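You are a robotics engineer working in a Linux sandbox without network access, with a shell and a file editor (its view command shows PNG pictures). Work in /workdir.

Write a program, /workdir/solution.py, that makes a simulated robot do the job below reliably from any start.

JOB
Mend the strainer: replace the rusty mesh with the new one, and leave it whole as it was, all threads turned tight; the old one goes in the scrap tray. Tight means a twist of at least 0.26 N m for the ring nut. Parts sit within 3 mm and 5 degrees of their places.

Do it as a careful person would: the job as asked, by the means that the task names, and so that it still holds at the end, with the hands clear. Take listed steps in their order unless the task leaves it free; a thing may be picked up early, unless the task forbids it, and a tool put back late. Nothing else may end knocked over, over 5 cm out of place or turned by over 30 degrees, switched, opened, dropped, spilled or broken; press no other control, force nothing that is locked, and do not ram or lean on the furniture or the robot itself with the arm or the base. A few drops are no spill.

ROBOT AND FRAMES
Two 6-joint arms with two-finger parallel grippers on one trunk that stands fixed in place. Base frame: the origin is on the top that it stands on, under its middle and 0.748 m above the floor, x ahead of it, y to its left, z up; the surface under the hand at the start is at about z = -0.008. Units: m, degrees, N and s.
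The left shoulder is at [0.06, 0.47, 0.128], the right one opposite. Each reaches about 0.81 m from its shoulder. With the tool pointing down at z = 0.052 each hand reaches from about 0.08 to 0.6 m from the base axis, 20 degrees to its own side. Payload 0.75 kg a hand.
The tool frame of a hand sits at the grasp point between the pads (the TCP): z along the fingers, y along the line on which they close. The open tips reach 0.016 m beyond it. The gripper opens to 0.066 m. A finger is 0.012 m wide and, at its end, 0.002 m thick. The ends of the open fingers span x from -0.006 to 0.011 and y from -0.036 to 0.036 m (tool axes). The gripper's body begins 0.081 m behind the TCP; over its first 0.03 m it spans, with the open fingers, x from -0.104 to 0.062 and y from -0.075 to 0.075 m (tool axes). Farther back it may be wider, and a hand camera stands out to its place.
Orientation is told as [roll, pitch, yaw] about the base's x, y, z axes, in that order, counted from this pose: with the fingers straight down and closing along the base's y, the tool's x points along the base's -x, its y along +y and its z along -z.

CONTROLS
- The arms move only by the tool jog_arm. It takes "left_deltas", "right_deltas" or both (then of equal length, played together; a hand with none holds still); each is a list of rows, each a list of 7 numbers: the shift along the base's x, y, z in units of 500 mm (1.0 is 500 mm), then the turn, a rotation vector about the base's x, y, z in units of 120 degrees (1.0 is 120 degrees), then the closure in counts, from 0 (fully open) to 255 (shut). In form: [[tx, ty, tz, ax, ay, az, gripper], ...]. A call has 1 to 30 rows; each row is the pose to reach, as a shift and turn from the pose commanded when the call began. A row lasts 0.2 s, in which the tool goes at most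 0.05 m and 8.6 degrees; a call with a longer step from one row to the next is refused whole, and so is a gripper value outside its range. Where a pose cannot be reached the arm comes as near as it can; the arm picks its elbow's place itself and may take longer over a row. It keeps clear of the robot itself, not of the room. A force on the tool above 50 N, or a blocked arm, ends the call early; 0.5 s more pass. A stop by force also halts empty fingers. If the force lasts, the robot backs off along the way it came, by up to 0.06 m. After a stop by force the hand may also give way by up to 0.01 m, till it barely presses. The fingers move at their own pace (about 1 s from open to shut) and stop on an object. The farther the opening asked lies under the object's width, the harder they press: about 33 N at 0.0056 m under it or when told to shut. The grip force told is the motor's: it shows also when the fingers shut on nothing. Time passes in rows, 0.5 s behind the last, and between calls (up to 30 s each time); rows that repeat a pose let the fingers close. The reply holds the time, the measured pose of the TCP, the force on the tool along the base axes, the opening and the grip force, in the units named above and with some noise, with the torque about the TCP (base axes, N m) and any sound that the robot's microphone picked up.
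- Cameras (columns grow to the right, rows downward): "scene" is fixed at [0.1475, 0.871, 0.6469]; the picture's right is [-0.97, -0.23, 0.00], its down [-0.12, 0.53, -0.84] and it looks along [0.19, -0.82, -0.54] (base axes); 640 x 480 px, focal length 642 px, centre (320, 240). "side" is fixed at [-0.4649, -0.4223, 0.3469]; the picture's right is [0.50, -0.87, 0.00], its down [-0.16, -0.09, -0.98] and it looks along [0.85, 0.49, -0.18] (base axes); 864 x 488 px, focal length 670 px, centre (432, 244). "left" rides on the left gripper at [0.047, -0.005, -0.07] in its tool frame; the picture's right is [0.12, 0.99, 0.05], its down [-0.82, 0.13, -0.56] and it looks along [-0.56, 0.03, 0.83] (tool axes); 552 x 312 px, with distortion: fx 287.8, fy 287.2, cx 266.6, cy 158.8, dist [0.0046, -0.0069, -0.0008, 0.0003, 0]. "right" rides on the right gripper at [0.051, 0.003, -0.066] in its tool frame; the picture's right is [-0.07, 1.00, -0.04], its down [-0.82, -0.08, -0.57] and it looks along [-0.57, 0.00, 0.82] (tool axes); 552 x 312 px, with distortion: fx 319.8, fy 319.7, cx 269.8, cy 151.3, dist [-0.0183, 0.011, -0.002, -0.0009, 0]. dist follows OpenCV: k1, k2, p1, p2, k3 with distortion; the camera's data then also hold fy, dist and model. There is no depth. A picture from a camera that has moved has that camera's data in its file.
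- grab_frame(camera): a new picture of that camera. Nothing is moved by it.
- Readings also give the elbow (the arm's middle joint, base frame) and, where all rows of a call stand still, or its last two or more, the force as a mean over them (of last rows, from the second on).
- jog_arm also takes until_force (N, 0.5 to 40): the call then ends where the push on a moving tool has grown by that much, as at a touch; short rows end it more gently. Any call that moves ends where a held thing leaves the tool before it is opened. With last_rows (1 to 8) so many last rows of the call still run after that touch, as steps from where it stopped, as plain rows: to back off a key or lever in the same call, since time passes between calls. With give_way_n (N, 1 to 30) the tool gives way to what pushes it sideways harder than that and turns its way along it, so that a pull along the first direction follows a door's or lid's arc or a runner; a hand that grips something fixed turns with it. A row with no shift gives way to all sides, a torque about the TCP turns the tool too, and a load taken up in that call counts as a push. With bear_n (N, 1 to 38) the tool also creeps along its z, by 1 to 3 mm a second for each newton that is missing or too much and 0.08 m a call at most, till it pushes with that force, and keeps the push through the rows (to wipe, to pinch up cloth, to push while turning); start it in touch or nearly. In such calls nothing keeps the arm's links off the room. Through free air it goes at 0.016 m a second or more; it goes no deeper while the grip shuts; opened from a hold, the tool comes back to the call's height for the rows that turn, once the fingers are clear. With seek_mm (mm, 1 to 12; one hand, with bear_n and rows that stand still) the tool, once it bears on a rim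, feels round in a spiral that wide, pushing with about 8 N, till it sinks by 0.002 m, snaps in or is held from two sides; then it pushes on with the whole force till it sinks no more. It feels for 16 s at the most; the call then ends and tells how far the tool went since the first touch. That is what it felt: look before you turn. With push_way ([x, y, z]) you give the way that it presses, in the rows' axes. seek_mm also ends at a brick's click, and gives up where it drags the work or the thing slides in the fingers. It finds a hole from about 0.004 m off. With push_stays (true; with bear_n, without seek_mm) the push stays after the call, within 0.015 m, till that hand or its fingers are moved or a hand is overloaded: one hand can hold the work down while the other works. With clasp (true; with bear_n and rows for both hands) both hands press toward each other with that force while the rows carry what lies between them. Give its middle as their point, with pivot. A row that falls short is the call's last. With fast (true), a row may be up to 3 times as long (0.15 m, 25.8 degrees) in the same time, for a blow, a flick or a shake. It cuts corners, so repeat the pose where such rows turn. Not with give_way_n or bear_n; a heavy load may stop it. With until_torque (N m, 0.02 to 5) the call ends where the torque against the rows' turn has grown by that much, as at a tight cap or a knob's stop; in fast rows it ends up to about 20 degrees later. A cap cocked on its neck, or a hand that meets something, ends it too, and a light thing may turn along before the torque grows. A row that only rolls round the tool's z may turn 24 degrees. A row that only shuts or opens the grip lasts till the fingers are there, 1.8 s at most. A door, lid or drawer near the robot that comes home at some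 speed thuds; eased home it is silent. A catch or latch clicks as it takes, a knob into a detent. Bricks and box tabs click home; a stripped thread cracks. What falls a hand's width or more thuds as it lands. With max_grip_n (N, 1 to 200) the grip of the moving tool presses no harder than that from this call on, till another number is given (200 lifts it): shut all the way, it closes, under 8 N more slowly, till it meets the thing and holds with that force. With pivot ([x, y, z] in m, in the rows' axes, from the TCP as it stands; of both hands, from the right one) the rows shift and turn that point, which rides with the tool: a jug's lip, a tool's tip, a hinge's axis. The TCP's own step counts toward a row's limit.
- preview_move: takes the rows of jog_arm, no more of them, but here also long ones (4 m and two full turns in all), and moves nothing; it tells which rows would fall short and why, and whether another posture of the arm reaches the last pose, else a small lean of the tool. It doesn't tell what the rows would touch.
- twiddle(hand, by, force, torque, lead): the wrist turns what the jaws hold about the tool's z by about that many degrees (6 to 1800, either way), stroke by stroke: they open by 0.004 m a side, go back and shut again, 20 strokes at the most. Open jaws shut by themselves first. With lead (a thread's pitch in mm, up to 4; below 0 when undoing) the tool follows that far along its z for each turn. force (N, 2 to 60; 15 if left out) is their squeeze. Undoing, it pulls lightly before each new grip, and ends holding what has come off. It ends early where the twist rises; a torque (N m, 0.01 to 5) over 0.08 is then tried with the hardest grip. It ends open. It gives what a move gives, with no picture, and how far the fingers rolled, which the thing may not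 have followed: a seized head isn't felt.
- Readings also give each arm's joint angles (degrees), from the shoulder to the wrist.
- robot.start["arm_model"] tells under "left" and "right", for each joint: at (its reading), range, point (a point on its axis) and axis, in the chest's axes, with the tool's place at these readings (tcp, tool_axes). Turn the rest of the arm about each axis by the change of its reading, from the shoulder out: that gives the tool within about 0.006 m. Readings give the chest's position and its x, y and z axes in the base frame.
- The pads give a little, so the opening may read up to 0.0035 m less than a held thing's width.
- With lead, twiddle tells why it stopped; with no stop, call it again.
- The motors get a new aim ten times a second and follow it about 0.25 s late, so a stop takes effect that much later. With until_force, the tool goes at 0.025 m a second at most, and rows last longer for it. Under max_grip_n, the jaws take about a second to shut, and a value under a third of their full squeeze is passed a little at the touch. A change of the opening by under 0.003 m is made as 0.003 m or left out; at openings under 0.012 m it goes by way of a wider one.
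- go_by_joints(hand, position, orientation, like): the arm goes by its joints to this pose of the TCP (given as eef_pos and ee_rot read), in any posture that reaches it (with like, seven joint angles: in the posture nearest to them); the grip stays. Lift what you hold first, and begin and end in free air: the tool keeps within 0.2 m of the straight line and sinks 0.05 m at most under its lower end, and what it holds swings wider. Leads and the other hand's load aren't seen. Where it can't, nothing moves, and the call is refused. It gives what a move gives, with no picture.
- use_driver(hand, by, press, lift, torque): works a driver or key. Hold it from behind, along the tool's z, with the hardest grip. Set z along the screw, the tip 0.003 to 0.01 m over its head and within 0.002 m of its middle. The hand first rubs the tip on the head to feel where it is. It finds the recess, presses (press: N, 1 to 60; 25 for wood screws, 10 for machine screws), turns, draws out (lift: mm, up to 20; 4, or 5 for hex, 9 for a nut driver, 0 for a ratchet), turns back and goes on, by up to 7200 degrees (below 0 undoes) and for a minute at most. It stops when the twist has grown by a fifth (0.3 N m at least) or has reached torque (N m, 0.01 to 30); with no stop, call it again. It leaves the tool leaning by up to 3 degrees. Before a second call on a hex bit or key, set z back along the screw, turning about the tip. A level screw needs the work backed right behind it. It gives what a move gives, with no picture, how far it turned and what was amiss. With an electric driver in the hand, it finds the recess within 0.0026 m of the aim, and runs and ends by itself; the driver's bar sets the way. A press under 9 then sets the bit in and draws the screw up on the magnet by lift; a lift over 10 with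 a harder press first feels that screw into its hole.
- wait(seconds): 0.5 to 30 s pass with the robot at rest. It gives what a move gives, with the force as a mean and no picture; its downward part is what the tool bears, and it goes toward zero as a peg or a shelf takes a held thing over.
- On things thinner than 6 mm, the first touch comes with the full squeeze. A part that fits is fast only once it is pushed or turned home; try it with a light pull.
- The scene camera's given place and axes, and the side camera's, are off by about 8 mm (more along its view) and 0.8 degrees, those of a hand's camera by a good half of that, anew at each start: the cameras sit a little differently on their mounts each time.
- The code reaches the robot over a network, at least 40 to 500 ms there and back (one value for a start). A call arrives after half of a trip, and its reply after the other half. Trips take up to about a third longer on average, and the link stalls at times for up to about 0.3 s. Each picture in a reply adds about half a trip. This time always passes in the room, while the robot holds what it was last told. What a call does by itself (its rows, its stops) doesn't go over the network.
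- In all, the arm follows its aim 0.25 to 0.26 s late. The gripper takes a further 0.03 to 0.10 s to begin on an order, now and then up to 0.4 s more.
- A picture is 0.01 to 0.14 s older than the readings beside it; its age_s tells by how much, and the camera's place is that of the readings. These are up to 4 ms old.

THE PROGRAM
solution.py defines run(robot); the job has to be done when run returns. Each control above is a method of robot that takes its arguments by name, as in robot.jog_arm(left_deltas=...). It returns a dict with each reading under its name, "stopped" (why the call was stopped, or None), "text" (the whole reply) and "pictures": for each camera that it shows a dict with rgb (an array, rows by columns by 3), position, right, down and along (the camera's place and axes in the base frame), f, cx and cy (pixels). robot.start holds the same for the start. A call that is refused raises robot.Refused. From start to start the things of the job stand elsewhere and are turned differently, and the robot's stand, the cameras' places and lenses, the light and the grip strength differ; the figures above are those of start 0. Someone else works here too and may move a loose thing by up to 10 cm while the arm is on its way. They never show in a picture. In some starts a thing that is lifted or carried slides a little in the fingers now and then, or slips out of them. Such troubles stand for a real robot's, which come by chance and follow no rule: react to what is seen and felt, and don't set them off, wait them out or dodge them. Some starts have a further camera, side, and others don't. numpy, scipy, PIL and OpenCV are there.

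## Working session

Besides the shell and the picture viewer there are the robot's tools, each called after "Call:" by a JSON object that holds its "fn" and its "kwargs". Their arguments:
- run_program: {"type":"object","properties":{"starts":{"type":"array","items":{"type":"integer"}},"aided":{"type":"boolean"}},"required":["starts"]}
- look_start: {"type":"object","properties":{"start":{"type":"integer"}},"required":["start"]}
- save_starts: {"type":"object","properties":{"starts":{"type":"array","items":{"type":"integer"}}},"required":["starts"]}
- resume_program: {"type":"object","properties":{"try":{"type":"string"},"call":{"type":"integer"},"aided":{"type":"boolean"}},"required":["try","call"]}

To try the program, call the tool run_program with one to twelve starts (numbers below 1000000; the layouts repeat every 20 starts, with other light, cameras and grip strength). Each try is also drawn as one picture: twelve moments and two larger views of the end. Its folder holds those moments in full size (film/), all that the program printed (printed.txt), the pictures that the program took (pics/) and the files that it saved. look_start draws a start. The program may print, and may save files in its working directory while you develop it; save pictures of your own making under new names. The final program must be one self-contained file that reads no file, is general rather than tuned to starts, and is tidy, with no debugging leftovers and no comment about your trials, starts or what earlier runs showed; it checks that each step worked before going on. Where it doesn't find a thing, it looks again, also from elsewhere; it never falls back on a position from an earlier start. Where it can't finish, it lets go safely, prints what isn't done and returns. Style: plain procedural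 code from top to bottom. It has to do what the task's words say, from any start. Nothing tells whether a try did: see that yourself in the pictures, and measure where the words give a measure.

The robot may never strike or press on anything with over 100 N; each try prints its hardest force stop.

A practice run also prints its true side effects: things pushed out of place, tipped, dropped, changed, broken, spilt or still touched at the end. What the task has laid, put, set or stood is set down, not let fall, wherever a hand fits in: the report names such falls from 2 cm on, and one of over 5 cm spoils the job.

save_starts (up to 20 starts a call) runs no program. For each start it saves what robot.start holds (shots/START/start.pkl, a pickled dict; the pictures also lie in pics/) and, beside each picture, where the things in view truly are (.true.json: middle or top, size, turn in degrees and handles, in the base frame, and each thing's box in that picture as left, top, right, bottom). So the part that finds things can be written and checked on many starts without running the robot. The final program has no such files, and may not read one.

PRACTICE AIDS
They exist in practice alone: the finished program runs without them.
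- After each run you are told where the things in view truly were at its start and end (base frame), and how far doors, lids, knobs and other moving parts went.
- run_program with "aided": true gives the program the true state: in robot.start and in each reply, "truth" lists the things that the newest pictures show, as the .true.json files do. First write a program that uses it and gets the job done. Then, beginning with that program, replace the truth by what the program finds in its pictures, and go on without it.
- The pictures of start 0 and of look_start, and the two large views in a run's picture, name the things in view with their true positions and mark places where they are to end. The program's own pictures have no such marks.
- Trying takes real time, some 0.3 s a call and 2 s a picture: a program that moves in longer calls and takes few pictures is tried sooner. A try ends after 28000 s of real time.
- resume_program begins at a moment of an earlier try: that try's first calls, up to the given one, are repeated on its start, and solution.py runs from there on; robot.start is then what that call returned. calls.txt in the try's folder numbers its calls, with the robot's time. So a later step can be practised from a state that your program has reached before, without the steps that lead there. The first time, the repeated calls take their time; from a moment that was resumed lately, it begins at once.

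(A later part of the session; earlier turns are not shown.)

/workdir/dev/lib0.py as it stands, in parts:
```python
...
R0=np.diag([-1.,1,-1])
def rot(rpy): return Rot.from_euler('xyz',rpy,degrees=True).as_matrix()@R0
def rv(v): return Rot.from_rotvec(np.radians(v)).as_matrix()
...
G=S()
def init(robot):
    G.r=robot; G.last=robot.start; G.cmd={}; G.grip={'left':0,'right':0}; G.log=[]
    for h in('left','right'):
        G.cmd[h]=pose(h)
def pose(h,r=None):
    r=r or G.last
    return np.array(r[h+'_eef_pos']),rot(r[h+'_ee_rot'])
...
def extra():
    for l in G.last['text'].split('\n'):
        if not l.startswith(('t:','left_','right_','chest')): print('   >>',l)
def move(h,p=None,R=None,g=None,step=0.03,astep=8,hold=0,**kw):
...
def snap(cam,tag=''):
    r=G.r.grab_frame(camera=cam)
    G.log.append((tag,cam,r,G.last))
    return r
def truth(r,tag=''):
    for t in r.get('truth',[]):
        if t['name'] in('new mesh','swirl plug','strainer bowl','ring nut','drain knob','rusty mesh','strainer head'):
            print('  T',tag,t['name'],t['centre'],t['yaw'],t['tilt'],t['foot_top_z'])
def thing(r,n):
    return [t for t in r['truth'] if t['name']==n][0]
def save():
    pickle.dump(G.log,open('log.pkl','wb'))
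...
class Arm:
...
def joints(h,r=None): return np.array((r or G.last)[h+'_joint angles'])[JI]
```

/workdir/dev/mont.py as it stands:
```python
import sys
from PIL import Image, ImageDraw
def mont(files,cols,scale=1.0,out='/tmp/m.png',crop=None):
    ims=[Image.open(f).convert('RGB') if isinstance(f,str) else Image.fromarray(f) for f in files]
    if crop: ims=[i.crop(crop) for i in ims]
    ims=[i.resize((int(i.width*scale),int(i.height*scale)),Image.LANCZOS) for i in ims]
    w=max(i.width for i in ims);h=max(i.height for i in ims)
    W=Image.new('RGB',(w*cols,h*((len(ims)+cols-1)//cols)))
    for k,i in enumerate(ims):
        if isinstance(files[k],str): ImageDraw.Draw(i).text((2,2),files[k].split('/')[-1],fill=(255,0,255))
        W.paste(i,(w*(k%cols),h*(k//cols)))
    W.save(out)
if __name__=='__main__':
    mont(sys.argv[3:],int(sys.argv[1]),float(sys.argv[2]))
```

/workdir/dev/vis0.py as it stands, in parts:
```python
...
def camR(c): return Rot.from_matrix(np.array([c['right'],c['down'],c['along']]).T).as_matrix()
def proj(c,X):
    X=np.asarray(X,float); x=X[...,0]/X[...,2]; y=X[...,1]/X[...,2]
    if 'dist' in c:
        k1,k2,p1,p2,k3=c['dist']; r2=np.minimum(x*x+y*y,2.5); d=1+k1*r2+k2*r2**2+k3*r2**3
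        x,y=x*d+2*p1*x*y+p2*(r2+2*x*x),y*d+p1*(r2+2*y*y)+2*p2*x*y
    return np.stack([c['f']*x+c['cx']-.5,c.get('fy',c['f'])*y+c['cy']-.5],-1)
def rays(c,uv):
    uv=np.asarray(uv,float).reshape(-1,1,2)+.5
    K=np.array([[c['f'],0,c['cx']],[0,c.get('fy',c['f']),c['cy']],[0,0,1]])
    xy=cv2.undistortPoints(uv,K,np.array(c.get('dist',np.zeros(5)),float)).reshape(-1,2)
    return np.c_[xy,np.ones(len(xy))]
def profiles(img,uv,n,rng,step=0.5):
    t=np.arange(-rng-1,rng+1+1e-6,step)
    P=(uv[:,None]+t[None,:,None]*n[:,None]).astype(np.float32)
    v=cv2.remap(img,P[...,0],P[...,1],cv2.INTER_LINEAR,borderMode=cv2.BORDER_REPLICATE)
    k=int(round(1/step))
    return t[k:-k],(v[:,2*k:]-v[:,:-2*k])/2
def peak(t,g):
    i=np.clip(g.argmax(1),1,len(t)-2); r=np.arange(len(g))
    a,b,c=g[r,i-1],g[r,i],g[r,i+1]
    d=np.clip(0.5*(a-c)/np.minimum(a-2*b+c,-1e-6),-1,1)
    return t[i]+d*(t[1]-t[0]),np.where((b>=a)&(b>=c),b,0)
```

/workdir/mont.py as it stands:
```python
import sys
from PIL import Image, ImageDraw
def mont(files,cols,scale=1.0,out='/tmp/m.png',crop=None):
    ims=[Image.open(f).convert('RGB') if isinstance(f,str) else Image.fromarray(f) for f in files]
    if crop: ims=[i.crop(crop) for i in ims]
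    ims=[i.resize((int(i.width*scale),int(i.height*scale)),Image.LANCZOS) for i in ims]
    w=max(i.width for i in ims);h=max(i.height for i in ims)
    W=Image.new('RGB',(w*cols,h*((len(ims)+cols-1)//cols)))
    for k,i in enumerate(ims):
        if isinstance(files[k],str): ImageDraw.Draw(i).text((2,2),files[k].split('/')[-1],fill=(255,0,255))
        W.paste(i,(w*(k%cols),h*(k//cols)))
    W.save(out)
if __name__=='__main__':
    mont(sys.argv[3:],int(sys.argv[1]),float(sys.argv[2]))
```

View /tmp/m.png

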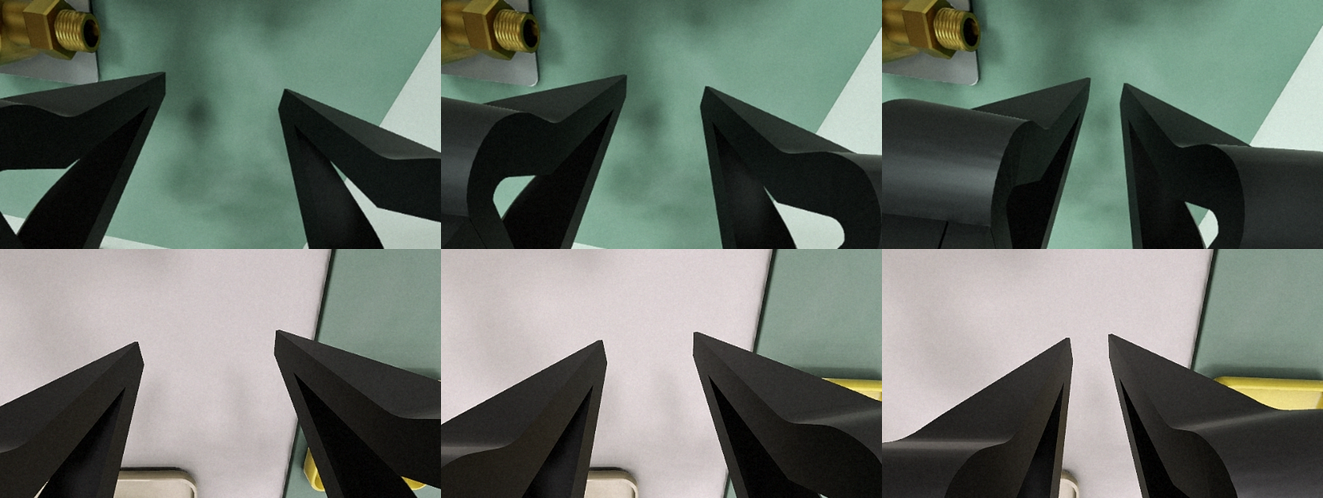

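```bash
cd /workdir; cat > /tmp/f2.py <<'E'
import pickle,numpy as np,sys
exec(open('dev/lib0.py').read()); exec(open('dev/vis0.py').read())
from mont import mont
from scipy.sparse import lil_matrix
np.set_printoptions(suppress=True,linewidth=200,precision=2)
V,keys=pickle.load(open('/tmp/V.pkl','rb'))
M0=np.array([[[-8,0,-30],[-2,0,17]],[[-2,0,17],[8,0,17]],[[8,2,17],[20,14,-30]]],float)
U=[np.linspace(0.0,0.93,20),np.linspace(0.25,0.75,6),np.linspace(0.05,0.8,20)]
def model(M,w):
    P=[];T=[]
    for s in(-1,1):
        for e in range(3):
            a,b=(M[e]+[0,w/2,0])*[1,s,1]
            P.append(a+U[e][:,None]*(b-a)); T.append(np.tile(s*(b-a)/np.linalg.norm(b-a),(len(U[e]),1)))
    return np.vstack(P),np.vstack(T)
def pr(v,x,P): return proj(v['c'],(P-v['t']-x[:3])@(rv(x[3:])@v['Rc']))
def meas(v,x,M,rng):
    P,T=model(M,v['w']); uv=pr(v,x,P); d=pr(v,x,P+.1*T)-uv; d/=np.linalg.norm(d,axis=1)[:,None]; n=np.c_[-d[:,1],d[:,0]]
    t,g=profiles(v['l'],uv,n,rng); o,s=peak(t,g)
    ok=(s>0.08)&(uv>4).all(1)&(uv<[547,307]).all(1)
    return uv+o[:,None]*n,n,ok
for v in V: v['l']=np.log(v['g']+40)
X={k:np.zeros(6) for k in keys}; M=M0.copy()
sig=np.array([3,3,3,.35,.35,.35])
for it,rng in enumerate([25,18,12,8,4,3,2,2]):
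    for rep in range(2):
      for k in keys:
        vs=[v for v in V if v['key']==k]; ms=[meas(v,X[k],M,rng) for v in vs]
        def f(x): return np.r_[np.concatenate([(((pr(v,x,model(M,v['w'])[0])-m[0])*m[1]).sum(1))[m[2]] for v,m in zip(vs,ms)])/max(0.5,rng/5),x/sig]
        X[k]=least_squares(f,X[k],loss='soft_l1').x
    ms=[meas(v,X[v['key']],M,rng) for v in V]
    def F(z):
        Mm=z[:18].reshape(3,2,3); xs=z[18:].reshape(-1,6); r=[]
        for v,m in zip(V,ms): r.append((((pr(v,xs[keys.index(v['key'])],model(Mm,v['w'])[0])-m[0])*m[1]).sum(1))*m[2]/max(0.5,rng/5))
        pri=(Mm-M0)/5; pri[0,0,2]*=100; pri[2,1,2]*=100; pri[0,1,2]*=100; pri[2,0,2]*=100; pri[1,:,0]*=100
        return np.r_[np.concatenate(r),(xs/sig).ravel(),pri.ravel()]
    z=np.r_[M.ravel(),np.concatenate([X[k] for k in keys])]; N=len(ms[0][2]); nr=len(F(z))
    Sp=lil_matrix((nr,len(z)),dtype=int); Sp[:,:18]=1
    for i,v in enumerate(V): j=18+6*keys.index(v['key']); Sp[i*N:(i+1)*N,j:j+6]=1
    for j in range(len(z)-18): Sp[len(V)*N+j,18+j]=1
    from scipy.optimize._numdiff import approx_derivative
    for g in range(3):
        r=F(z); J=approx_derivative(F,z,method='2-point',abs_step=1e-4,sparsity=Sp.tocsr()).toarray(); w=np.ones(nr); w[:len(V)*N]=1/(1+r[:len(V)*N]**2)
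        z=z-np.linalg.solve(J.T@(J*w[:,None]),J.T@(w*r))
    M=z[:18].reshape(3,2,3); X={k:z[18+6*i:24+6*i] for i,k in enumerate(keys)}
    r=F(z)[:len(V)*N]*max(.5,rng/5); print(it,np.median(np.abs(r[r!=0])),M.ravel())
xs=np.array([X[k] for k in keys]); print(xs.mean(0),xs.std(0)); print(X[0,'left'],X[0,'right'])
R=r.reshape(len(V),N); print(np.array([np.median(np.abs(a[a!=0])) for a in R])); print(np.array([np.median(a[a!=0]) for a in R.T]))
for i in range(10): print(V[i]['w'],[round(float(np.median(a[a!=0])),2) for a in np.split(R[i],[20,26,46,66,72])])
pickle.dump((M,X),open('/tmp/M.pkl','wb'))
E
time python3 /tmp/f2.py
```

```text
0 7.151485453736452 [ 20.47 -13.6  -30.     3.58  -2.78  17.    -2.    -4.64   4.93   8.    -6.24  -0.41  12.83 -14.92  17.    30.06  -7.38 -30.  ]
1 3.230130560471946 [ 25.59 -15.84 -29.99   4.15  -1.87  17.    -2.    -5.39   0.38   8.    -5.24  -3.2   11.94 -21.51  17.    32.46 -14.18 -30.  ]
2 1.5362790671251516 [ 27.45 -16.7  -29.98   4.64  -2.24  16.99  -2.    -4.31   0.78   8.    -4.47  -2.62   9.28 -29.36  17.    32.86 -20.28 -29.99]
3 0.8536598005387572 [ 28.43 -17.24 -29.98   5.89  -3.46  17.    -2.    -4.48   1.81   8.    -3.78   0.67   8.06 -36.42  16.99  31.76 -30.66 -29.99]
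4 0.42683657842555023 [ 28.85 -17.23 -29.99   6.14  -3.56  17.    -2.    -4.45   1.71   8.    -4.34   0.62   7.96 -38.31  16.99  31.41 -31.69 -29.99]
5 0.29714650970150097 [ 28.81 -16.87 -29.98   5.85  -2.84  17.    -2.    -4.72   0.06   8.    -3.86   0.87   7.36 -40.22  16.99  30.97 -32.12 -29.99]
6 0.1929797337681881 [ 28.92 -16.84 -29.99   5.86  -2.62  17.    -2.    -4.81   0.02   8.    -3.57   1.38   7.4  -40.17  17.    31.06 -32.26 -30.  ]
7 0.18578250205981278 [ 28.79 -16.67 -29.99   5.78  -2.5   17.    -2.    -4.91  -0.4    8.    -3.59   1.2    7.37 -40.4   17.    31.01 -32.5  -29.99]
[-0.27  0.36 -0.2  -0.01 -0.   -0.07] [2.22 4.52 2.32 0.43 1.05 0.47]
[10.16 15.17  6.88  1.24 -0.24  1.28] [ 1.82  9.96  2.69 -0.5  -1.24  0.04]
[0.12 0.85 0.73 0.32 0.13 0.06 0.87 0.96 0.19 0.04 1.66 0.07 0.07 0.29 0.53 0.07 0.23 0.14 0.04 1.31 0.62 0.33 0.12 0.4  0.62 0.32 0.06 0.2  0.22 0.62 0.37 0.33  nan 0.14 0.16 0.43 0.2  0.24 0.08
 0.09 0.22 0.99 0.06 0.55 0.18 0.11 0.16 0.32 0.07 0.59 0.13 0.25 0.21 0.2  0.12 0.5  0.19 0.1  0.05 0.29 0.18 0.08 0.74 0.26 0.1  0.26 0.1  0.48 0.49 0.29 0.18 0.21 0.75 0.64 0.2  0.18  nan 0.09
 0.67 0.54 0.12  nan 0.3  0.09 0.59 0.28 0.07 0.16]
[ 0.07  0.1   0.02  0.04  0.01  0.01 -0.04 -0.08 -0.05 -0.03 -0.02  0.    0.03 -0.07 -0.04  0.01  0.04  0.03  0.   -0.01  0.03 -0.07 -0.2   0.09 -0.    0.17 -0.19 -0.21 -0.23 -0.21 -0.15 -0.11 -0.05
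  0.   -0.06  0.03  0.05  0.08  0.06 -0.07 -0.06 -0.09 -0.15 -0.04  0.04  0.04  0.03  0.06  0.01 -0.05 -0.01 -0.09 -0.09 -0.04 -0.06 -0.    0.04  0.02  0.02  0.03  0.08  0.12  0.04 -0.    0.06  0.12
  0.11  0.18  0.09 -0.16 -0.06  0.04  0.01  0.02  0.09  0.05  0.08  0.08  0.06  0.07 -0.02  0.02  0.02 -0.01  0.01  0.02  0.06  0.03  0.05  0.08  0.09  0.06]
66.0 [-0.01, nan, nan, nan, nan, nan]
49.9 [0.48, nan, nan, nan, nan, nan]
32.9 [0.51, nan, nan, nan, nan, nan]
13.899999999999999 [nan, 0.92, -0.21, nan, 0.14, 0.51]
66.0 [-0.02, nan, nan, nan, nan, nan]
66.0 [0.02, nan, nan, nan, nan, nan]
49.9 [-0.36, nan, nan, nan, nan, -0.47]
32.9 [-0.17, nan, nan, nan, nan, nan]
13.899999999999999 [nan, nan, nan, nan, -0.19, nan]
66.0 [0.03, nan, nan, nan, nan, nan]
numpy/_core/fromnumeric.py:3860: RuntimeWarning: Mean of empty slice.
  return _methods._mean(a, axis=axis, dtype=dtype,
numpy/_core/_methods.py:144: RuntimeWarning: invalid value encountered in scalar divide
  ret = ret.dtype.type(ret / rcount)

real	0m20.931s
user	0m23.952s
sys	0m0.284s
```

```bash
cd /workdir; sed -i 's/n=np.c_\[-d\[:,1\],d\[:,0\]\]/n=np.c_[d[:,1],-d[:,0]]/' /tmp/f2.py; python3 /tmp/f2.py 2>&1 | tail -28
```

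```text
0 0.3183918024903747 [-15.89   3.61 -30.    -0.56  -0.33  17.    -2.    -0.29  14.54   8.    -0.22  14.65   7.94   0.95  17.    18.06  19.89 -30.  ]
1 0.23987873834106835 [-17.65   4.42 -30.    -0.62  -0.26  17.    -2.    -0.14  14.87   8.    -0.03  15.1    7.91   0.96  17.    17.67  21.16 -30.  ]
2 0.18381392651342593 [-17.84   4.52 -30.    -0.79  -0.16  17.    -2.    -0.04  15.12   8.     0.07  15.34   7.87   1.11  17.    17.52  21.54 -30.  ]
3 0.1492366636226869 [-17.84   4.54 -30.    -0.88  -0.1   17.    -2.    -0.    15.15   8.     0.12  15.39   7.89   1.09  17.    17.45  21.68 -30.  ]
4 0.12433500538541029 [-17.9    4.58 -30.    -0.88  -0.09  17.    -2.     0.02  15.16   8.     0.15  15.43   7.91   1.01  17.    17.41  21.72 -30.  ]
5 0.11742705595192596 [-17.94   4.6  -30.    -0.84  -0.11  17.    -2.     0.01  15.15   8.     0.15  15.44   7.92   0.95  17.    17.41  21.72 -30.  ]
6 0.11466079710049791 [-17.96   4.61 -30.    -0.83  -0.12  17.    -2.     0.01  15.13   8.     0.15  15.43   7.93   0.94  17.    17.41  21.7  -30.  ]
7 0.11413464460712722 [-17.96   4.61 -30.    -0.83  -0.12  17.    -2.     0.01  15.14   8.     0.15  15.44   7.93   0.94  17.    17.42  21.69 -30.  ]
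[ 0.04 -0.08 -0.03 -0.09  0.   -0.  ] [4.2  2.84 4.86 0.27 0.24 0.3 ]
[-1.57  0.67 -4.61 -0.17  0.26  0.17] [ 0.9  -0.89 -1.45 -0.13 -0.11 -0.01]
[0.07 0.1  0.1  0.18 0.07 0.1  0.11 0.14 0.18 0.11 0.12 0.15 0.08 0.14 0.09 0.12 0.17 0.16 0.1  0.11 0.13 0.2  0.07 0.13 0.07 0.16 0.1  0.13 0.12 0.11 0.1  0.16 0.11 0.12 0.11 0.08 0.1  0.07 0.08
 0.12 0.21 0.1  0.12 0.1  0.13 0.09 0.12 0.11 0.09 0.11 0.12 0.12 0.1  0.12 0.1  0.12 0.13 0.1  0.1  0.11 0.12 0.18 0.07 0.14 0.1  0.17 0.1  0.13 0.1  0.11 0.07 0.14 0.12 0.12 0.12 0.08 0.11 0.14
 0.13 0.17 0.08 0.07 0.1  0.09 0.12 0.12 0.12 0.16]
[ 0.02 -0.04 -0.08 -0.04  0.   -0.04  0.03  0.    0.03  0.02  0.02  0.04  0.02  0.02  0.02 -0.02 -0.02  0.01 -0.   -0.05 -0.01  0.02  0.01 -0.    0.01  0.01  0.06 -0.01  0.03 -0.01  0.02  0.03  0.02
  0.    0.01 -0.02  0.    0.04 -0.01 -0.   -0.06 -0.02  0.01 -0.   -0.02  0.02  0.01 -0.01  0.03  0.03  0.02  0.05 -0.01  0.03  0.06  0.04  0.01  0.01  0.   -0.01  0.03 -0.03 -0.02 -0.01  0.   -0.02
 -0.02  0.01  0.    0.   -0.02 -0.04  0.03 -0.04 -0.02  0.01 -0.02 -0.01 -0.   -0.01  0.   -0.   -0.03  0.02  0.01  0.    0.03  0.01 -0.    0.04  0.03  0.03]
66.0 [-0.09, -0.02, 0.02, -0.02, 0.07, 0.0]
49.9 [0.06, 0.18, -0.12, 0.07, 0.11, -0.0]
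32.9 [0.04, 0.02, -0.11, 0.04, -0.01, 0.15]
13.899999999999999 [-0.02, 0.0, -0.37, -0.01, -0.2, 0.27]
66.0 [-0.1, -0.03, 0.02, -0.02, 0.06, 0.0]
66.0 [0.01, 0.05, -0.02, -0.33, 0.23, -0.06]
49.9 [0.06, 0.17, 0.02, -0.03, 0.1, -0.17]
32.9 [0.01, 0.01, 0.24, -0.01, 0.26, -0.17]
13.899999999999999 [-0.03, -0.13, 0.41, -0.04, 0.01, -0.16]
66.0 [0.02, 0.05, -0.02, -0.37, 0.24, -0.05]
```

```bash
cd /workdir; cat >> dev/vis0.py <<'E'
FING=np.array([[[-17.96,4.61,-30],[-0.83,-0.12,17]],[[-2,0.01,15.14],[8,0.15,15.44]],[[7.93,0.94,17],[17.42,21.69,-30]]])
FU=[np.linspace(0.0,0.93,20),np.linspace(0.25,0.75,6),np.linspace(0.05,0.8,20)]
def finger_model(w):
    P=[];T=[]
    for s in(-1,1):
        for e in range(3):
            a,b=(FING[e]+[0,w/2,0])*[1,s,1]
            P.append(a+FU[e][:,None]*(b-a)); T.append(np.tile(s*(b-a)/np.linalg.norm(b-a),(len(FU[e]),1)))
    return np.vstack(P),np.vstack(T)
def calib(c,r,h):
    p,R=pose(h,r); Rc=R.T@camR(c); t=R.T@(c['position']-p)*1000
    l=np.log(cv2.GaussianBlur(c['rgb'].astype(np.float32).mean(2),(0,0),0.7)+40)
    P,T=finger_model(r[h+'_width']*1000); x=np.zeros(6); sig=np.array([4,4,4,.3,.3,.3])
    pr=lambda x,P: proj(c,(P-t-x[:3])@(rv(x[3:])@Rc))
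    for rng in[30,25,18,12,8,4,3,2,2]:
        uv=pr(x,P); d=pr(x,P+.1*T)-uv; d/=np.linalg.norm(d,axis=1)[:,None]; n=np.c_[d[:,1],-d[:,0]]
        o,s=peak(*profiles(l,uv,n,rng)); ok=(s>0.08)&(uv>4).all(1)&(uv<[547,307]).all(1); m=uv+o[:,None]*n
        x=least_squares(lambda x:np.r_[((pr(x,P)-m)*n).sum(1)[ok]/max(.5,rng/5),x/sig],x,loss='soft_l1').x
    return (t+x[:3])/1000,rv(x[3:])@Rc
def circle(r,z,n=90):
    a=np.arange(n)*2*np.pi/n; return np.c_[r*np.cos(a),r*np.sin(a),np.full(n,z)]
def draw(im,uv,col,s):
    for u in uv:
        if np.isfinite(u).all() and abs(u).max()<3000: cv2.circle(im,tuple(np.round(((u+.5)*s-.5)*8).astype(int)),8,col,-1,cv2.LINE_AA,3)
def big(rgb,s): return cv2.resize(rgb,None,fx=s,fy=s,interpolation=cv2.INTER_CUBIC)
E
cat > dev/pre.py <<'E'
import pickle,numpy as np,sys,glob
exec(open('/workdir/dev/lib0.py').read()); exec(open('/workdir/dev/vis0.py').read())
from mont import mont
np.set_printoptions(suppress=True,linewidth=200,precision=2)
E
cat > /tmp/a.py <<'E'
exec(open('/workdir/dev/pre.py').read())
L=pickle.load(open('runs/004_start0/log.pkl','rb'))
tag,h,r,last=[l for l in L if l[0]=='same'][0]
c=r['pictures'][h]; t,Rc=calib(c,last,h); p,R=pose(h,last); print(t*1000)
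C=R@Rc; o=p+R@t
im=big(c['rgb'],2.6)
for rr,z in[(24,150),(24,134),(28.5,66),(28.5,47)]:
    draw(im,proj(c,(circle(rr,z)/1000+[.251,.028,0]-o)@C),(0,255,255),2.6)
draw(im,proj(c,(circle(12.5,55)/1000+[.179,-.057,0]-o)@C),(0,255,255),2.6)
B=np.array([[-.25,-.15,0],[.25,-.15,0],[.25,.15,0],[-.25,.15,0]])@rv([0,0,-95]).T+[.312,.033,0]
for i in range(4): draw(im,proj(c,(np.linspace(B[i],B[i-1],100)-o)@C),(255,0,255),2.6)
mont([im],1,1)
E
rm -f /tmp/m.png; python3 /tmp/a.py
```

```text
[ 45.55  -5.48 -74.95]
```

View /tmp/m.png

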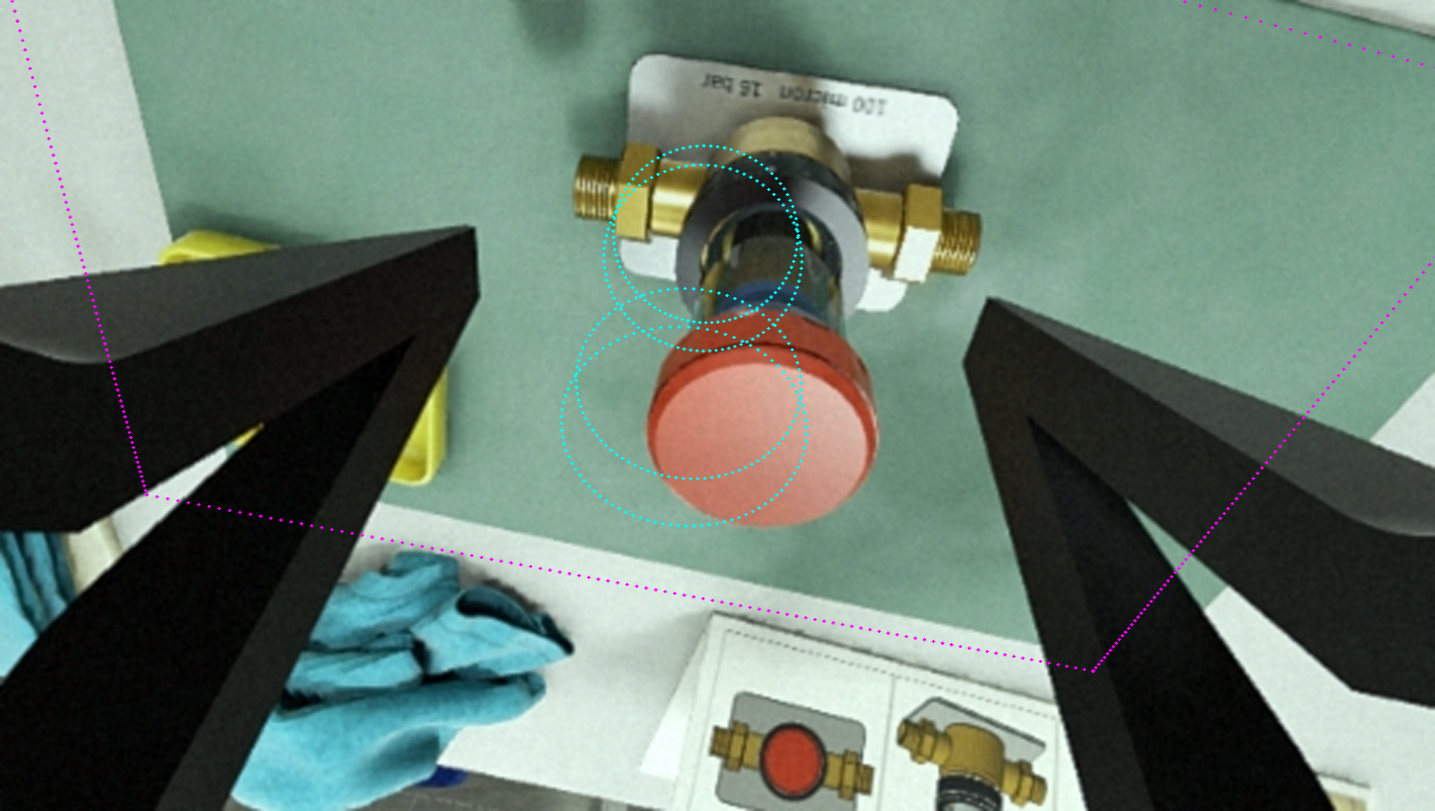

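```bash
cd /workdir; cat >> dev/vis0.py <<'E'
def finger_mask(c,t,Rc,w):
    m=np.zeros(c['rgb'].shape[:2],np.uint8)
    for s in(-1,1):
        P=(np.array([[-27,7,-55],[-2,-.3,16.5],[8.6,-.3,16.5],[8.6,1.5,16.5],[21,29,-46],[21,90,-46],[-27,90,-55]])+[0,w*500,0])*[1,s,1]/1000
        cv2.fillPoly(m,[np.round(proj({k:v for k,v in c.items() if k!='dist'},(P-t)@Rc)).astype(np.int32)],1)
    return cv2.dilate(m,np.ones((7,7)))>0
def hidden(P,e,solids,eps=0.3):
    out=np.zeros(len(P),bool); d=e-P
    for r,z0,z1 in solids:
        a=(z0+eps-P[:,2])/d[:,2]; b=(z1-eps-P[:,2])/d[:,2]; lo=np.maximum(np.minimum(a,b),0); hi=np.minimum(np.maximum(a,b),1)
        s=np.clip(-(P[:,:2]*d[:,:2]).sum(1)/(d[:,:2]**2).sum(1),lo,hi)
        out|=(lo<hi)&(np.linalg.norm(P[:,:2]+s[:,None]*d[:,:2],axis=1)<r-eps)
    return out
def rim(r,z,n=72):
    P=circle(r,z,n); return P,np.c_[-P[:,1],P[:,0],0*P[:,0]]/r
def seg(a,b,n):
    a=np.array(a,float);b=np.array(b,float); return np.linspace(a,b,n+2)[1:-1],np.tile((b-a)/np.linalg.norm(b-a),(n,1))
def flanks(r,z0,z1,e,n=8):
    d=np.hypot(e[0],e[1])
    if d<=r*1.02: return []
    a=np.arctan2(e[1],e[0]); b=np.arccos(r/d)
    return [seg([r*np.cos(a+s*b),r*np.sin(a+s*b),z0],[r*np.cos(a+s*b),r*np.sin(a+s*b),z1],n) for s in(-1,1)]
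def stack(cs): return np.vstack([c[0] for c in cs]),np.vstack([c[1] for c in cs])
def smooth(c): return cv2.GaussianBlur(c['rgb'].astype(np.float32),(0,0),0.8)
def fit(c,img,model,Rm,tm,mask=None,ranges=(20,12,8,5,3,2,2),sig=(10,10,10,4,4,4),piv=(0,0,70)):
    """camera point = Rm@X+tm (mm)"""
    piv=np.array(piv,float); x=np.zeros(6); H,W=img.shape[:2]
    def ps(x):
        R=Rm@rv(x[3:]); return R,tm+Rm@(piv+x[:3])-R@piv
    for rng in ranges:
        R,t=ps(x); P,T=model(-R.T@t); Xc=P@R.T+t
        uv=proj(c,Xc); d=proj(c,(P+.05*T)@R.T+t)-uv; d/=np.linalg.norm(d,axis=1)[:,None]+1e-12; n=np.c_[d[:,1],-d[:,0]]
        ok=(uv>3).all(1)&(uv<[W-4,H-4]).all(1)&(Xc[:,2]>20)
        if mask is not None: ok[ok]=~mask[uv[ok,1].astype(int),uv[ok,0].astype(int)]
        P,uv,n=P[ok],uv[ok],n[ok]
        tt,g=profiles(img,uv,n,rng); g=np.linalg.norm(g,axis=2); o,s=peak(tt,g*np.exp(-.5*(tt/max(rng,4))**2)); ok=s>4
        m=uv+o[:,None]*n; sc=max(.4,rng/6)
        def f(x):
            R,t=ps(x); return ((proj(c,P@R.T+t)-m)*n).sum(1)[ok]
        for k in range(4):
            r=f(x); J=np.array([(f(x+1e-3*e)-r)/1e-3 for e in np.eye(6)]).T; w=1/(1+(r/sc)**2)/sc**2/(4 if rng>3 else 1)
            Hs=J.T@(J*w[:,None])+np.diag(1/np.square(sig)); x=x-np.linalg.solve(Hs,J.T@(w*r)+x/np.square(sig))
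    r=np.full(len(ok),9.); r[ok]=f(x)
    return (*ps(x),dict(r=r,P=P,m=m,uv=uv,n=n,cov=np.linalg.inv(Hs)))
E
cat > /tmp/a.py <<'E'
exec(open('/workdir/dev/pre.py').read())
L=pickle.load(open('runs/004_start0/log.pkl','rb')); L3=pickle.load(open('runs/003_start0/log.pkl','rb'))
tag,h,r,last=[l for l in L if l[0]=='same'][0]
c=r['pictures'][h]; t,Rc=calib(c,last,h); p,R=pose(h,last); Rn=R.T@camR(c); tn=R.T@(c['position']-p)
B=np.array([[-250,-150,0],[250,-150,0],[250,150,0],[-250,150,0]])@rv([0,0,-95]).T+[312-251,33-28,0]
sol=[(24,134,148.5),(28.5,47,66),(19,60,128)]
def model(e):
    P,T=stack([seg(B[i],B[i-1],60) for i in range(4)]+[rim(24,148.5),rim(28.5,65)]+flanks(24,135,148,e,4)); k=~hidden(P,e,sol)
    k&=~((P[:,2]>100)&(P[:,2]>148)&((P[:,:2]@e[:2])>24*24))
    return P[k],T[k]
Rm=None; corr=(np.eye(3),np.array([0,15.,0]))
for i,(tag,h,r,last) in enumerate([l for l in L if l[0] in('same','sweep')][2:]+L3[3:6]):
    c=r['pictures'][h]; R=camR(c)@Rn.T; p=c['position']-R@tn; C=R@Rc; o=(p+R@t-[.251,.028,0])*1000
    Rm=C.T@corr[0]; tm=C.T@(corr[1]-o)
    Rm,tm,I=fit(c,smooth(c),model,Rm,tm,finger_mask(c,t,Rc,.066),ranges=(40,30,20,12,8,5,3,2,2) if i==0 or i>17 else (8,5,3,2,2))
    if i==0: corr=(C@Rm,C@tm+o)
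    Rt=Rm.T@Rc.T; pt=-Rm.T@tm-Rt@t*1000+[251,28,0]
    print(joints(h,last),'true-read',pt-p*1000,np.degrees(Rot.from_matrix(Rt@R.T).as_rotvec()),np.median(abs(I['r'])).round(2),len(I['r']))
    if i==0:
        im=big(c['rgb'],2.6); draw(im,I['uv'],(0,255,255),2.6); mont([im[:650,400:1100]],1,1)
        def bp(uv,z): d=rays(c,np.array(uv)/2.6-.5)[0]@Rm; e=-Rm.T@tm; return (e+d*(z-e[2])/d[2])@rv([0,0,-91])
        for uv in[(680,57),(900,89),(629,100),(954,140),(650,276),(880,310),(620,250),(907,290)]: print(uv,bp(uv,3))
        for uv in[(574,185),(980,245),(620,190),(656,195),(905,235),(940,238)]: print(uv,bp(uv,25))
E
rm -f /tmp/m.png; python3 /tmp/a.py
```

```text
[71.2 21.  67.7 -0.1 90.9 70.9] true-read [ -6.89 -13.31   3.95] [-2.79 -2.46 -0.66] 0.2 174
(680, 57) [ 39.47 -40.61   3.  ]
(900, 89) [-33.79 -41.37   3.  ]
(629, 100) [ 55.45 -24.56   3.  ]
(954, 140) [-56.11 -28.2    3.  ]
(650, 276) [42.39 40.43  3.  ]
(880, 310) [-49.27  39.13   3.  ]
(620, 250) [55.02 31.42  3.  ]
(907, 290) [-56.96  28.9    3.  ]
(574, 185) [68.78 -0.18 25.  ]
(980, 245) [-69.96  -1.82  25.  ]
(620, 190) [52.94 -1.   25.  ]
(656, 195) [40.57 -1.27 25.  ]
(905, 235) [-44.69  -1.16  25.  ]
(940, 238) [-56.32  -2.04  25.  ]
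[71.2 21.  67.7 -0.1 90.9 70.9] true-read [ -6.85 -13.28   3.94] [-2.79 -2.45 -0.7 ] 0.22 173
[71.9 21.2 67.5  0.3 91.4 71.6] true-read [ -5.5  -12.19   2.17] [-3.17 -2.48 -0.93] 0.18 174
[72.4 22.  66.8  0.7 92.2 72.1] true-read [ -5.66 -12.02   1.78] [-3.29 -2.47 -0.96] 0.25 180
[73.  22.5 66.4  1.2 92.6 72.6] true-read [ -5.69 -12.28   1.52] [-3.31 -2.44 -0.9 ] 0.22 183
[73.  22.8 66.2  1.6 92.5 73.1] true-read [ -5.45 -12.37   1.52] [-3.3  -2.44 -0.87] 0.23 184
[72.4 22.8 66.2  1.2 92.3 72.6] true-read [ -6.16 -11.74   1.58] [-3.33 -2.54 -0.99] 0.25 180
[71.8 22.9 66.8  0.3 91.6 71.8] true-read [ -6.07 -12.32   2.12] [-3.15 -2.53 -1.  ] 0.24 173
[71.2 22.8 67.1 -0.4 91.1 71.3] true-read [ -6.96 -13.27   3.58] [-2.8  -2.52 -0.74] 0.25 168
[70.6 22.1 68.  -0.9 90.3 70.3] true-read [ -6.95 -13.37   4.12] [-2.71 -2.53 -0.61] 0.18 166
[69.9 21.6 68.3 -1.4 89.9 69.8] true-read [ -6.7  -13.21   4.16] [-2.68 -2.55 -0.64] 0.25 166
[69.3 21.2 68.8 -1.9 89.6 69.3] true-read [ -6.24 -13.05   4.33] [-2.63 -2.56 -0.66] 0.19 166
[69.7 21.1 68.9 -1.7 89.6 69.6] true-read [ -6.32 -12.93   4.39] [-2.71 -2.56 -0.71] 0.23 168
[70.3 21.1 68.9 -1.  89.9 70.1] true-read [ -6.78 -13.45   4.4 ] [-2.69 -2.53 -0.59] 0.25 168
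[71.  21.1 68.3 -0.4 90.6 71. ] true-read [ -6.94 -13.31   4.19] [-2.76 -2.46 -0.69] 0.21 172
[71.6 21.2 67.5  0.  91.3 71.5] true-read [ -5.77 -12.55   2.98] [-3.04 -2.46 -0.97] 0.3 173
[72.1 22.2 66.6  0.8 92.1 71.9] true-read [ -5.57 -12.09   1.87] [-3.22 -2.48 -0.94] 0.25 180
[72.7 22.6 66.2  1.3 92.6 72.4] true-read [ -5.57 -12.27   1.79] [-3.31 -2.47 -0.91] 0.28 181
[73.5 19.8 69.6 -0.2 90.3 73.2] true-read [ -5.55 -12.38   2.05] [-3.3 -2.4 -1. ] 0.19 182
[67.1 23.6 63.3 -0.2 92.7 66.9] true-read [ -5.12 -12.32   3.96] [-2.6  -2.57 -0.49] 0.24 159
[66.3 24.7 62.1  1.1 93.4 -3.4] true-read [ -5.3  -11.88   4.6 ] [-2.2  -2.3  -0.42] 0.19 158
```

View /tmp/m.png

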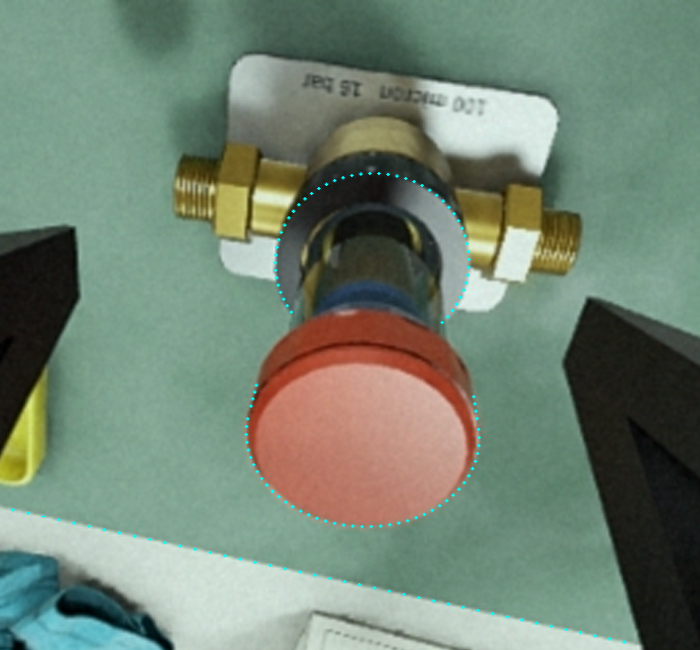

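```bash
cd /workdir; cat > dev/aid.py <<'E'
def plate_curves(yaw):
    cs=[seg([-47,s*40,2.5],[47,s*40,2.5],16) for s in(-1,1)]+[seg([s*55,-32,2.5],[s*55,32,2.5],10) for s in(-1,1)]
    P,T=stack(cs); k=np.abs(P[:,1])>18; Rz=rv([0,0,yaw]); return P[k]@Rz.T,T[k]@Rz.T
def setup(robot):
    init(robot); G.cal={}; G.mount={}; G.corr={}; G.arm={}
    s=robot.start
    for h in('left','right'):
        c=s['pictures'][h]; p,R=pose(h); G.cal[h]=calib(c,s,h); G.mount[h]=(R.T@(c['position']-p),R.T@camR(c)); G.corr[h]=(np.zeros(3),np.eye(3)); G.arm[h]=Arm(s,h)
def world(tr):
    hd=thing(tr,'strainer head'); b=thing(tr,'strainer board'); G.o=np.r_[hd['centre'][:2],hd['foot_top_z'][0]]; G.yaw=hd['yaw']
    G.B=np.array([[-250,-150,0],[250,-150,0],[250,150,0],[-250,150,0]])@rv([0,0,b['yaw']]).T+np.r_[(b['centre'][:2]-G.o[:2])*1000,0]
def true(h):
    p,R=pose(h); return p+G.corr[h][0],G.corr[h][1]@R
def locate(h,parts,ranges=(8,5,3,2,2),tag=''):
    r=snap(h,tag); c=r['pictures'][h]; t,Rc=G.cal[h]
    R=camR(c)@G.mount[h][1].T; p=c['position']-R@G.mount[h][0]
    Rt=G.corr[h][1]@R; pt=p+G.corr[h][0]; C=Rt@Rc; o=(pt+Rt@t-G.o)*1000
    sol=[(25,0,45)]+([(24,134,148.5)] if 'k' in parts else [])+([(28.5,47,66)] if 'r' in parts else [])+([(19,60,128)] if 'b' in parts else [])
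    def model(e):
        cs=[seg(G.B[i],G.B[i-1],60) for i in range(4)]+[plate_curves(G.yaw)]
        if 'k' in parts: cs+=[rim(24,148.5)]+flanks(24,135,148,e,4)
        if 'r' in parts: cs+=[rim(28.5,65)]
        P,T=stack(cs); k=~hidden(P,e,sol); k&=~((P[:,2]>148)&((P[:,:2]@e[:2])>24*24)); return P[k],T[k]
    Rm,tm,I=fit(c,smooth(c),model,C.T,-C.T@o,finger_mask(c,t,Rc,G.last[h+'_width']),ranges)
    Rt=Rm.T@Rc.T; pt=-Rm.T@tm/1000-Rt@t+G.o
    G.corr[h]=(pt-p,Rt@R.T); print('locate',tag,np.round(G.corr[h][0]*1000,1),np.round(np.degrees(Rot.from_matrix(Rt@R.T).as_rotvec()),2),np.median(abs(I['r'])).round(2),len(I['r']))
    G.log[-1]=G.log[-1]+((Rm,tm),); truth(r) if 0 else None
    return r
def goto(h,p,R,n=8,tol=0.001,g=None,step=0.02,ztol=None):
    p=np.array(p,float); A=G.arm[h]
    for i in range(n):
        pt,Rt=true(h); e=p-pt; w=np.degrees(Rot.from_matrix(R@Rt.T).as_rotvec())
        if i and np.linalg.norm(e[:2])<tol and abs(e[2])<(ztol or 2*tol) and np.linalg.norm(w)<1: break
        pc,Rc=G.cmd[h]; move(h,pc+e,rv(w)@Rc,g=g,step=step)
    pt,Rt=true(h); print('goto',i,np.round((pt-G.o)*1000,1),np.round((pt-p)*1000,1),np.round(np.degrees(Rot.from_matrix(Rt@R.T).as_rotvec()),1),G.last[h+'_contact_force'],G.last['stopped'] or '')
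def at(z,dx=0,dy=0): return G.o+np.array([dx,dy,z])/1000
def rep(h,tag=''):
    pt,Rt=true(h); r=G.last
    print(tag,np.round((pt-G.o)*1000,1),np.round(Rot.from_matrix(Rt@R0.T).as_euler('xyz',degrees=True),1),'F',r[h+'_contact_force'],'T',r[h+'_ft_torque'],'w',r[h+'_width'],'g',r[h+'_gripper_force'],r['stopped'] or ''); extra()
def peek(names,cam='scene'):
    r=snap(cam)
    for t in r['truth']:
        if any(n in t['name'] for n in names): print('  T',t['name'],t['centre'],t['yaw'],t['tilt'],t['foot_top_z'])
E
cat > dev/e3.py <<'E'
def run(robot):
    setup(robot); world(robot.start); h='left'; V=rot([0,0,0])
    move('right',[0.25,-0.25,0.2])
    G.corr[h]=(np.array([-.006,-.0125,.003]),rv([-3,-2.5,-.8]))
    goto(h,at(195,-40),V,n=2); locate(h,'krb',(20,12,8,5,3,2,2))
    goto(h,at(185),V); locate(h,'krb'); goto(h,at(180),V)
    for z in(150,120,95,80,73): goto(h,at(z),V,n=4); 
    snap(h); snap('side')
    move(h,g=255,hold=1); rep(h,'grip'); snap(h)
    for i in range(4):
        G.last=robot.twiddle(hand=h,by=-180,force=40,lead=-2); rep(h,'tw'); peek(['ring','head','bowl','knob'],'side')
    snap(h)
    save()
E
cat > mk.sh <<'E'
cat dev/lib0.py dev/vis0.py dev/aid.py dev/$1.py > solution.py
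E
sh mk.sh e3
```

```text
(no output)
```

Call:
{"fn": "run_program", "kwargs": {"starts": [0], "aided": true}}

```text
start 0: the program ran to its end; ended at 191 s after 36 calls; force stops 0; side effects: none; picture: runs/005_start0/film.png
truly, at the start (base frame, m): new mesh middle [0.179, -0.057, 0.028], turned 170.0 degrees; swirl plug middle [0.251, 0.028, 0.104], turned -91.0 degrees; strainer bowl middle [0.251, 0.028, 0.098], turned -91.0 degrees; ring nut middle [0.251, 0.028, 0.057], turned -91.0 degrees; drain knob middle [0.251, 0.028, 0.142], turned -91.0 degrees; rusty mesh middle [0.251, 0.028, 0.074], turned -91.0 degrees; scrap top [0.351, -0.157, 0.004], turned 83.0 degrees; strainer head middle [0.251, 0.028, 0.03], turned -91.0 degrees; strainer board middle [0.312, 0.033, -0.004], turned -95.0 degrees; scrap tray middle [0.351, -0.157, 0.011], turned 83.0 degrees; teal t-shirt middle [0.581, -0.168, 0.024], its own corners (two of the hem, then the upper outer ends) [[0.66, -0.171, -0.006], [0.587, -0.172, -0.006], [0.541, -0.065, -0.007], [0.628, -0.249, -0.007]], the middle of its top edge [0.499, -0.137, -0.003], 20% lying open; strainer leaflet middle [0.627, 0.222, 0.125], turned -100.0 degrees
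truly, at the end (base frame, m): new mesh middle [0.178, -0.057, 0.028], turned 170.0 degrees; swirl plug middle [0.236, 0.034, 0.104], turned -65.0 degrees; strainer bowl middle [0.236, 0.034, 0.098], turned 78.0 degrees; ring nut middle [0.237, 0.034, 0.059], turned -67.0 degrees; drain knob middle [0.236, 0.034, 0.142], turned 80.0 degrees; rusty mesh middle [0.236, 0.034, 0.074], turned -65.0 degrees; scrap top [0.351, -0.157, 0.004], turned 83.0 degrees; strainer head middle [0.237, 0.034, 0.03], turned -67.0 degrees; strainer board middle [0.312, 0.033, -0.004], turned -95.0 degrees; scrap tray middle [0.351, -0.157, 0.011], turned 83.0 degrees; folded teal t-shirt middle [0.517, -0.446, 0.028], turned 85.0 degrees; teal t-shirt middle [0.581, -0.168, 0.024], its own corners (two of the hem, then the upper outer ends) [[0.66, -0.171, -0.006], [0.587, -0.172, -0.006], [0.541, -0.065, -0.007], [0.628, -0.249, -0.007]], the middle of its top edge [0.499, -0.137, -0.003], 20% lying open; folded teal t-shirt middle [0.516, -0.441, 0.006], turned 84.0 degrees; linen tray middle [0.517, -0.443, -0.002], turned 85.0 degrees; strainer leaflet middle [0.627, 0.222, 0.125], turned -100.0 degrees
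goto 1 [-40.5   0.4 193.4] [-0.5  0.4 -1.6] [ 0.1  0.  -0.2] [-0.3, 0.1, 0.5] 
locate  [ -6.  -12.1   1.7] [-2.89 -2.44 -1.06] 0.41 209
goto 5 [  0.3  -0.7 183.7] [ 0.3 -0.7 -1.3] [ 0.3 -0.2 -0.1] [0.4, -0.3, -0.4] 
locate  [ -5.3 -11.2   4.1] [-3.26 -2.4  -1.34] 0.29 152
goto 1 [  0.4   0.2 180.2] [0.4 0.2 0.2] [ 0.  -0.2  0. ] [1.7, -3.8, 1.8] 
goto 3 [ -0.5   0.3 151.4] [-0.5  0.3  1.4] [-0.2  0.   0.1] [-1.6, 3.5, -2.2] 
goto 3 [  0.7  -0.4 119. ] [ 0.7 -0.4 -1. ] [ 0.1 -0.   0.2] [0.6, -1.4, 1.1] 
goto 1 [-0.5 -0.1 95.6] [-0.5 -0.1  0.6] [ 0.2 -0.   0.2] [0.6, -1.8, 2.8] 
goto 1 [-0.2 -1.  80.6] [-0.2 -1.   0.6] [ 0.1 -0.1 -0.1] [0.7, -0.3, 5.4] 
goto 3 [-0.3 -1.5 80.3] [-0.3 -1.5  7.3] [-1.  -0.4  0.1] [0.8, -3.2, 25.8] 
grip [-0.4  1.2 81. ] [-0.2 -0.3  0.3] F [-1.5, 2.5, 28.7] T [0.23, 0.18, -0.01] w 0.0558 g 32.9 
   >> left joints allow a turn about the tool's z of: [240.0, -100.0]
tw [-3.   4.5 90.7] [  2.1   3.2 -25.2] F [1.1, -2.1, 1.7] T [0.07, 0.14, -0.03] w 0.0378 g 32.8 the grip shut on nothing
   >> fingers rolled: -90.0
   >> strokes: 2
   >> stopped: the grip shut on nothing
  T strainer bowl [0.248, 0.031, 0.098] -94.0 1 [0.05, 0.146]
  T ring nut [0.249, 0.033, 0.057] -2.0 0 [0.048, 0.067]
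  T drain knob [0.248, 0.031, 0.142] -96.0 1 [0.133, 0.151]
  T strainer head [0.249, 0.033, 0.03] -90.0 0 [0.0, 0.06]
tw [-8.7  1.1 92.6] [ -1.4   3.7 -86.5] F [0.9, -3.7, 0.5] T [0.02, 0.07, -0.01] w 0.0573 g 0.1 
   >> fingers rolled: -180.0
   >> strokes: 5
  T strainer bowl [0.242, 0.034, 0.098] 78.0 0 [0.05, 0.145]
  T ring nut [0.242, 0.034, 0.058] 107.0 0 [0.048, 0.067]
  T drain knob [0.242, 0.034, 0.142] 80.0 0 [0.134, 0.15]
  T strainer head [0.242, 0.034, 0.03] -72.0 0 [0.0, 0.06]
tw [-10.1   3.5  97. ] [ 5.  -0.4 32.1] F [1.4, -3.7, 1.6] T [0.07, 0.08, 0.0] w 0.0573 g 0.1 
   >> fingers rolled: -180.0
   >> strokes: 3
  T strainer bowl [0.237, 0.033, 0.098] -102.0 0 [0.05, 0.145]
  T ring nut [0.237, 0.033, 0.058] -139.0 0 [0.049, 0.068]
  T drain knob [0.237, 0.033, 0.142] -101.0 0 [0.134, 0.15]
  T strainer head [0.237, 0.033, 0.03] -67.0 0 [0.0, 0.06]
tw [-12.7   2.2 106.2] [  3.    4.  -27.6] F [1.4, -3.6, 1.1] T [0.06, 0.08, 0.04] w 0.066 g 0.1 
   >> fingers rolled: -180.0
   >> strokes: 4
  T strainer bowl [0.236, 0.034, 0.098] 78.0 0 [0.05, 0.145]
  T ring nut [0.237, 0.034, 0.059] -67.0 0 [0.049, 0.068]
  T drain knob [0.236, 0.034, 0.142] 80.0 0 [0.134, 0.15]
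  T strainer head [0.237, 0.034, 0.03] -67.0 0 [0.0, 0.06]
```

```bash
cd /workdir; ls runs/005_start0/pics/*png | xargs -n1 basename | tr '\n' ' '; cat > /tmp/a.py <<'E'
exec(open('/workdir/dev/pre.py').read())
L=pickle.load(open('runs/005_start0/log.pkl','rb'))
g=lambda i:L[i][2]['pictures'][L[i][1]]['rgb']
ga=lambda im:(255*(im/255.)**0.6).astype(np.uint8)
mont([ga(g(2)),ga(g(4)),big(ga(g(3))[170:400,290:520],2.4),big(ga(g(5))[170:400,290:520],2.4)],2,1)
E
rm -f /tmp/m.png; python3 /tmp/a.py
```

```text
000_left.png 000_right.png 000_scene.png 000_side.png 004_left.png 012_left.png 028_left.png 029_side.png 032_left.png 035_side.png 038_side.png 041_side.png 044_side.png 045_left.png 
```

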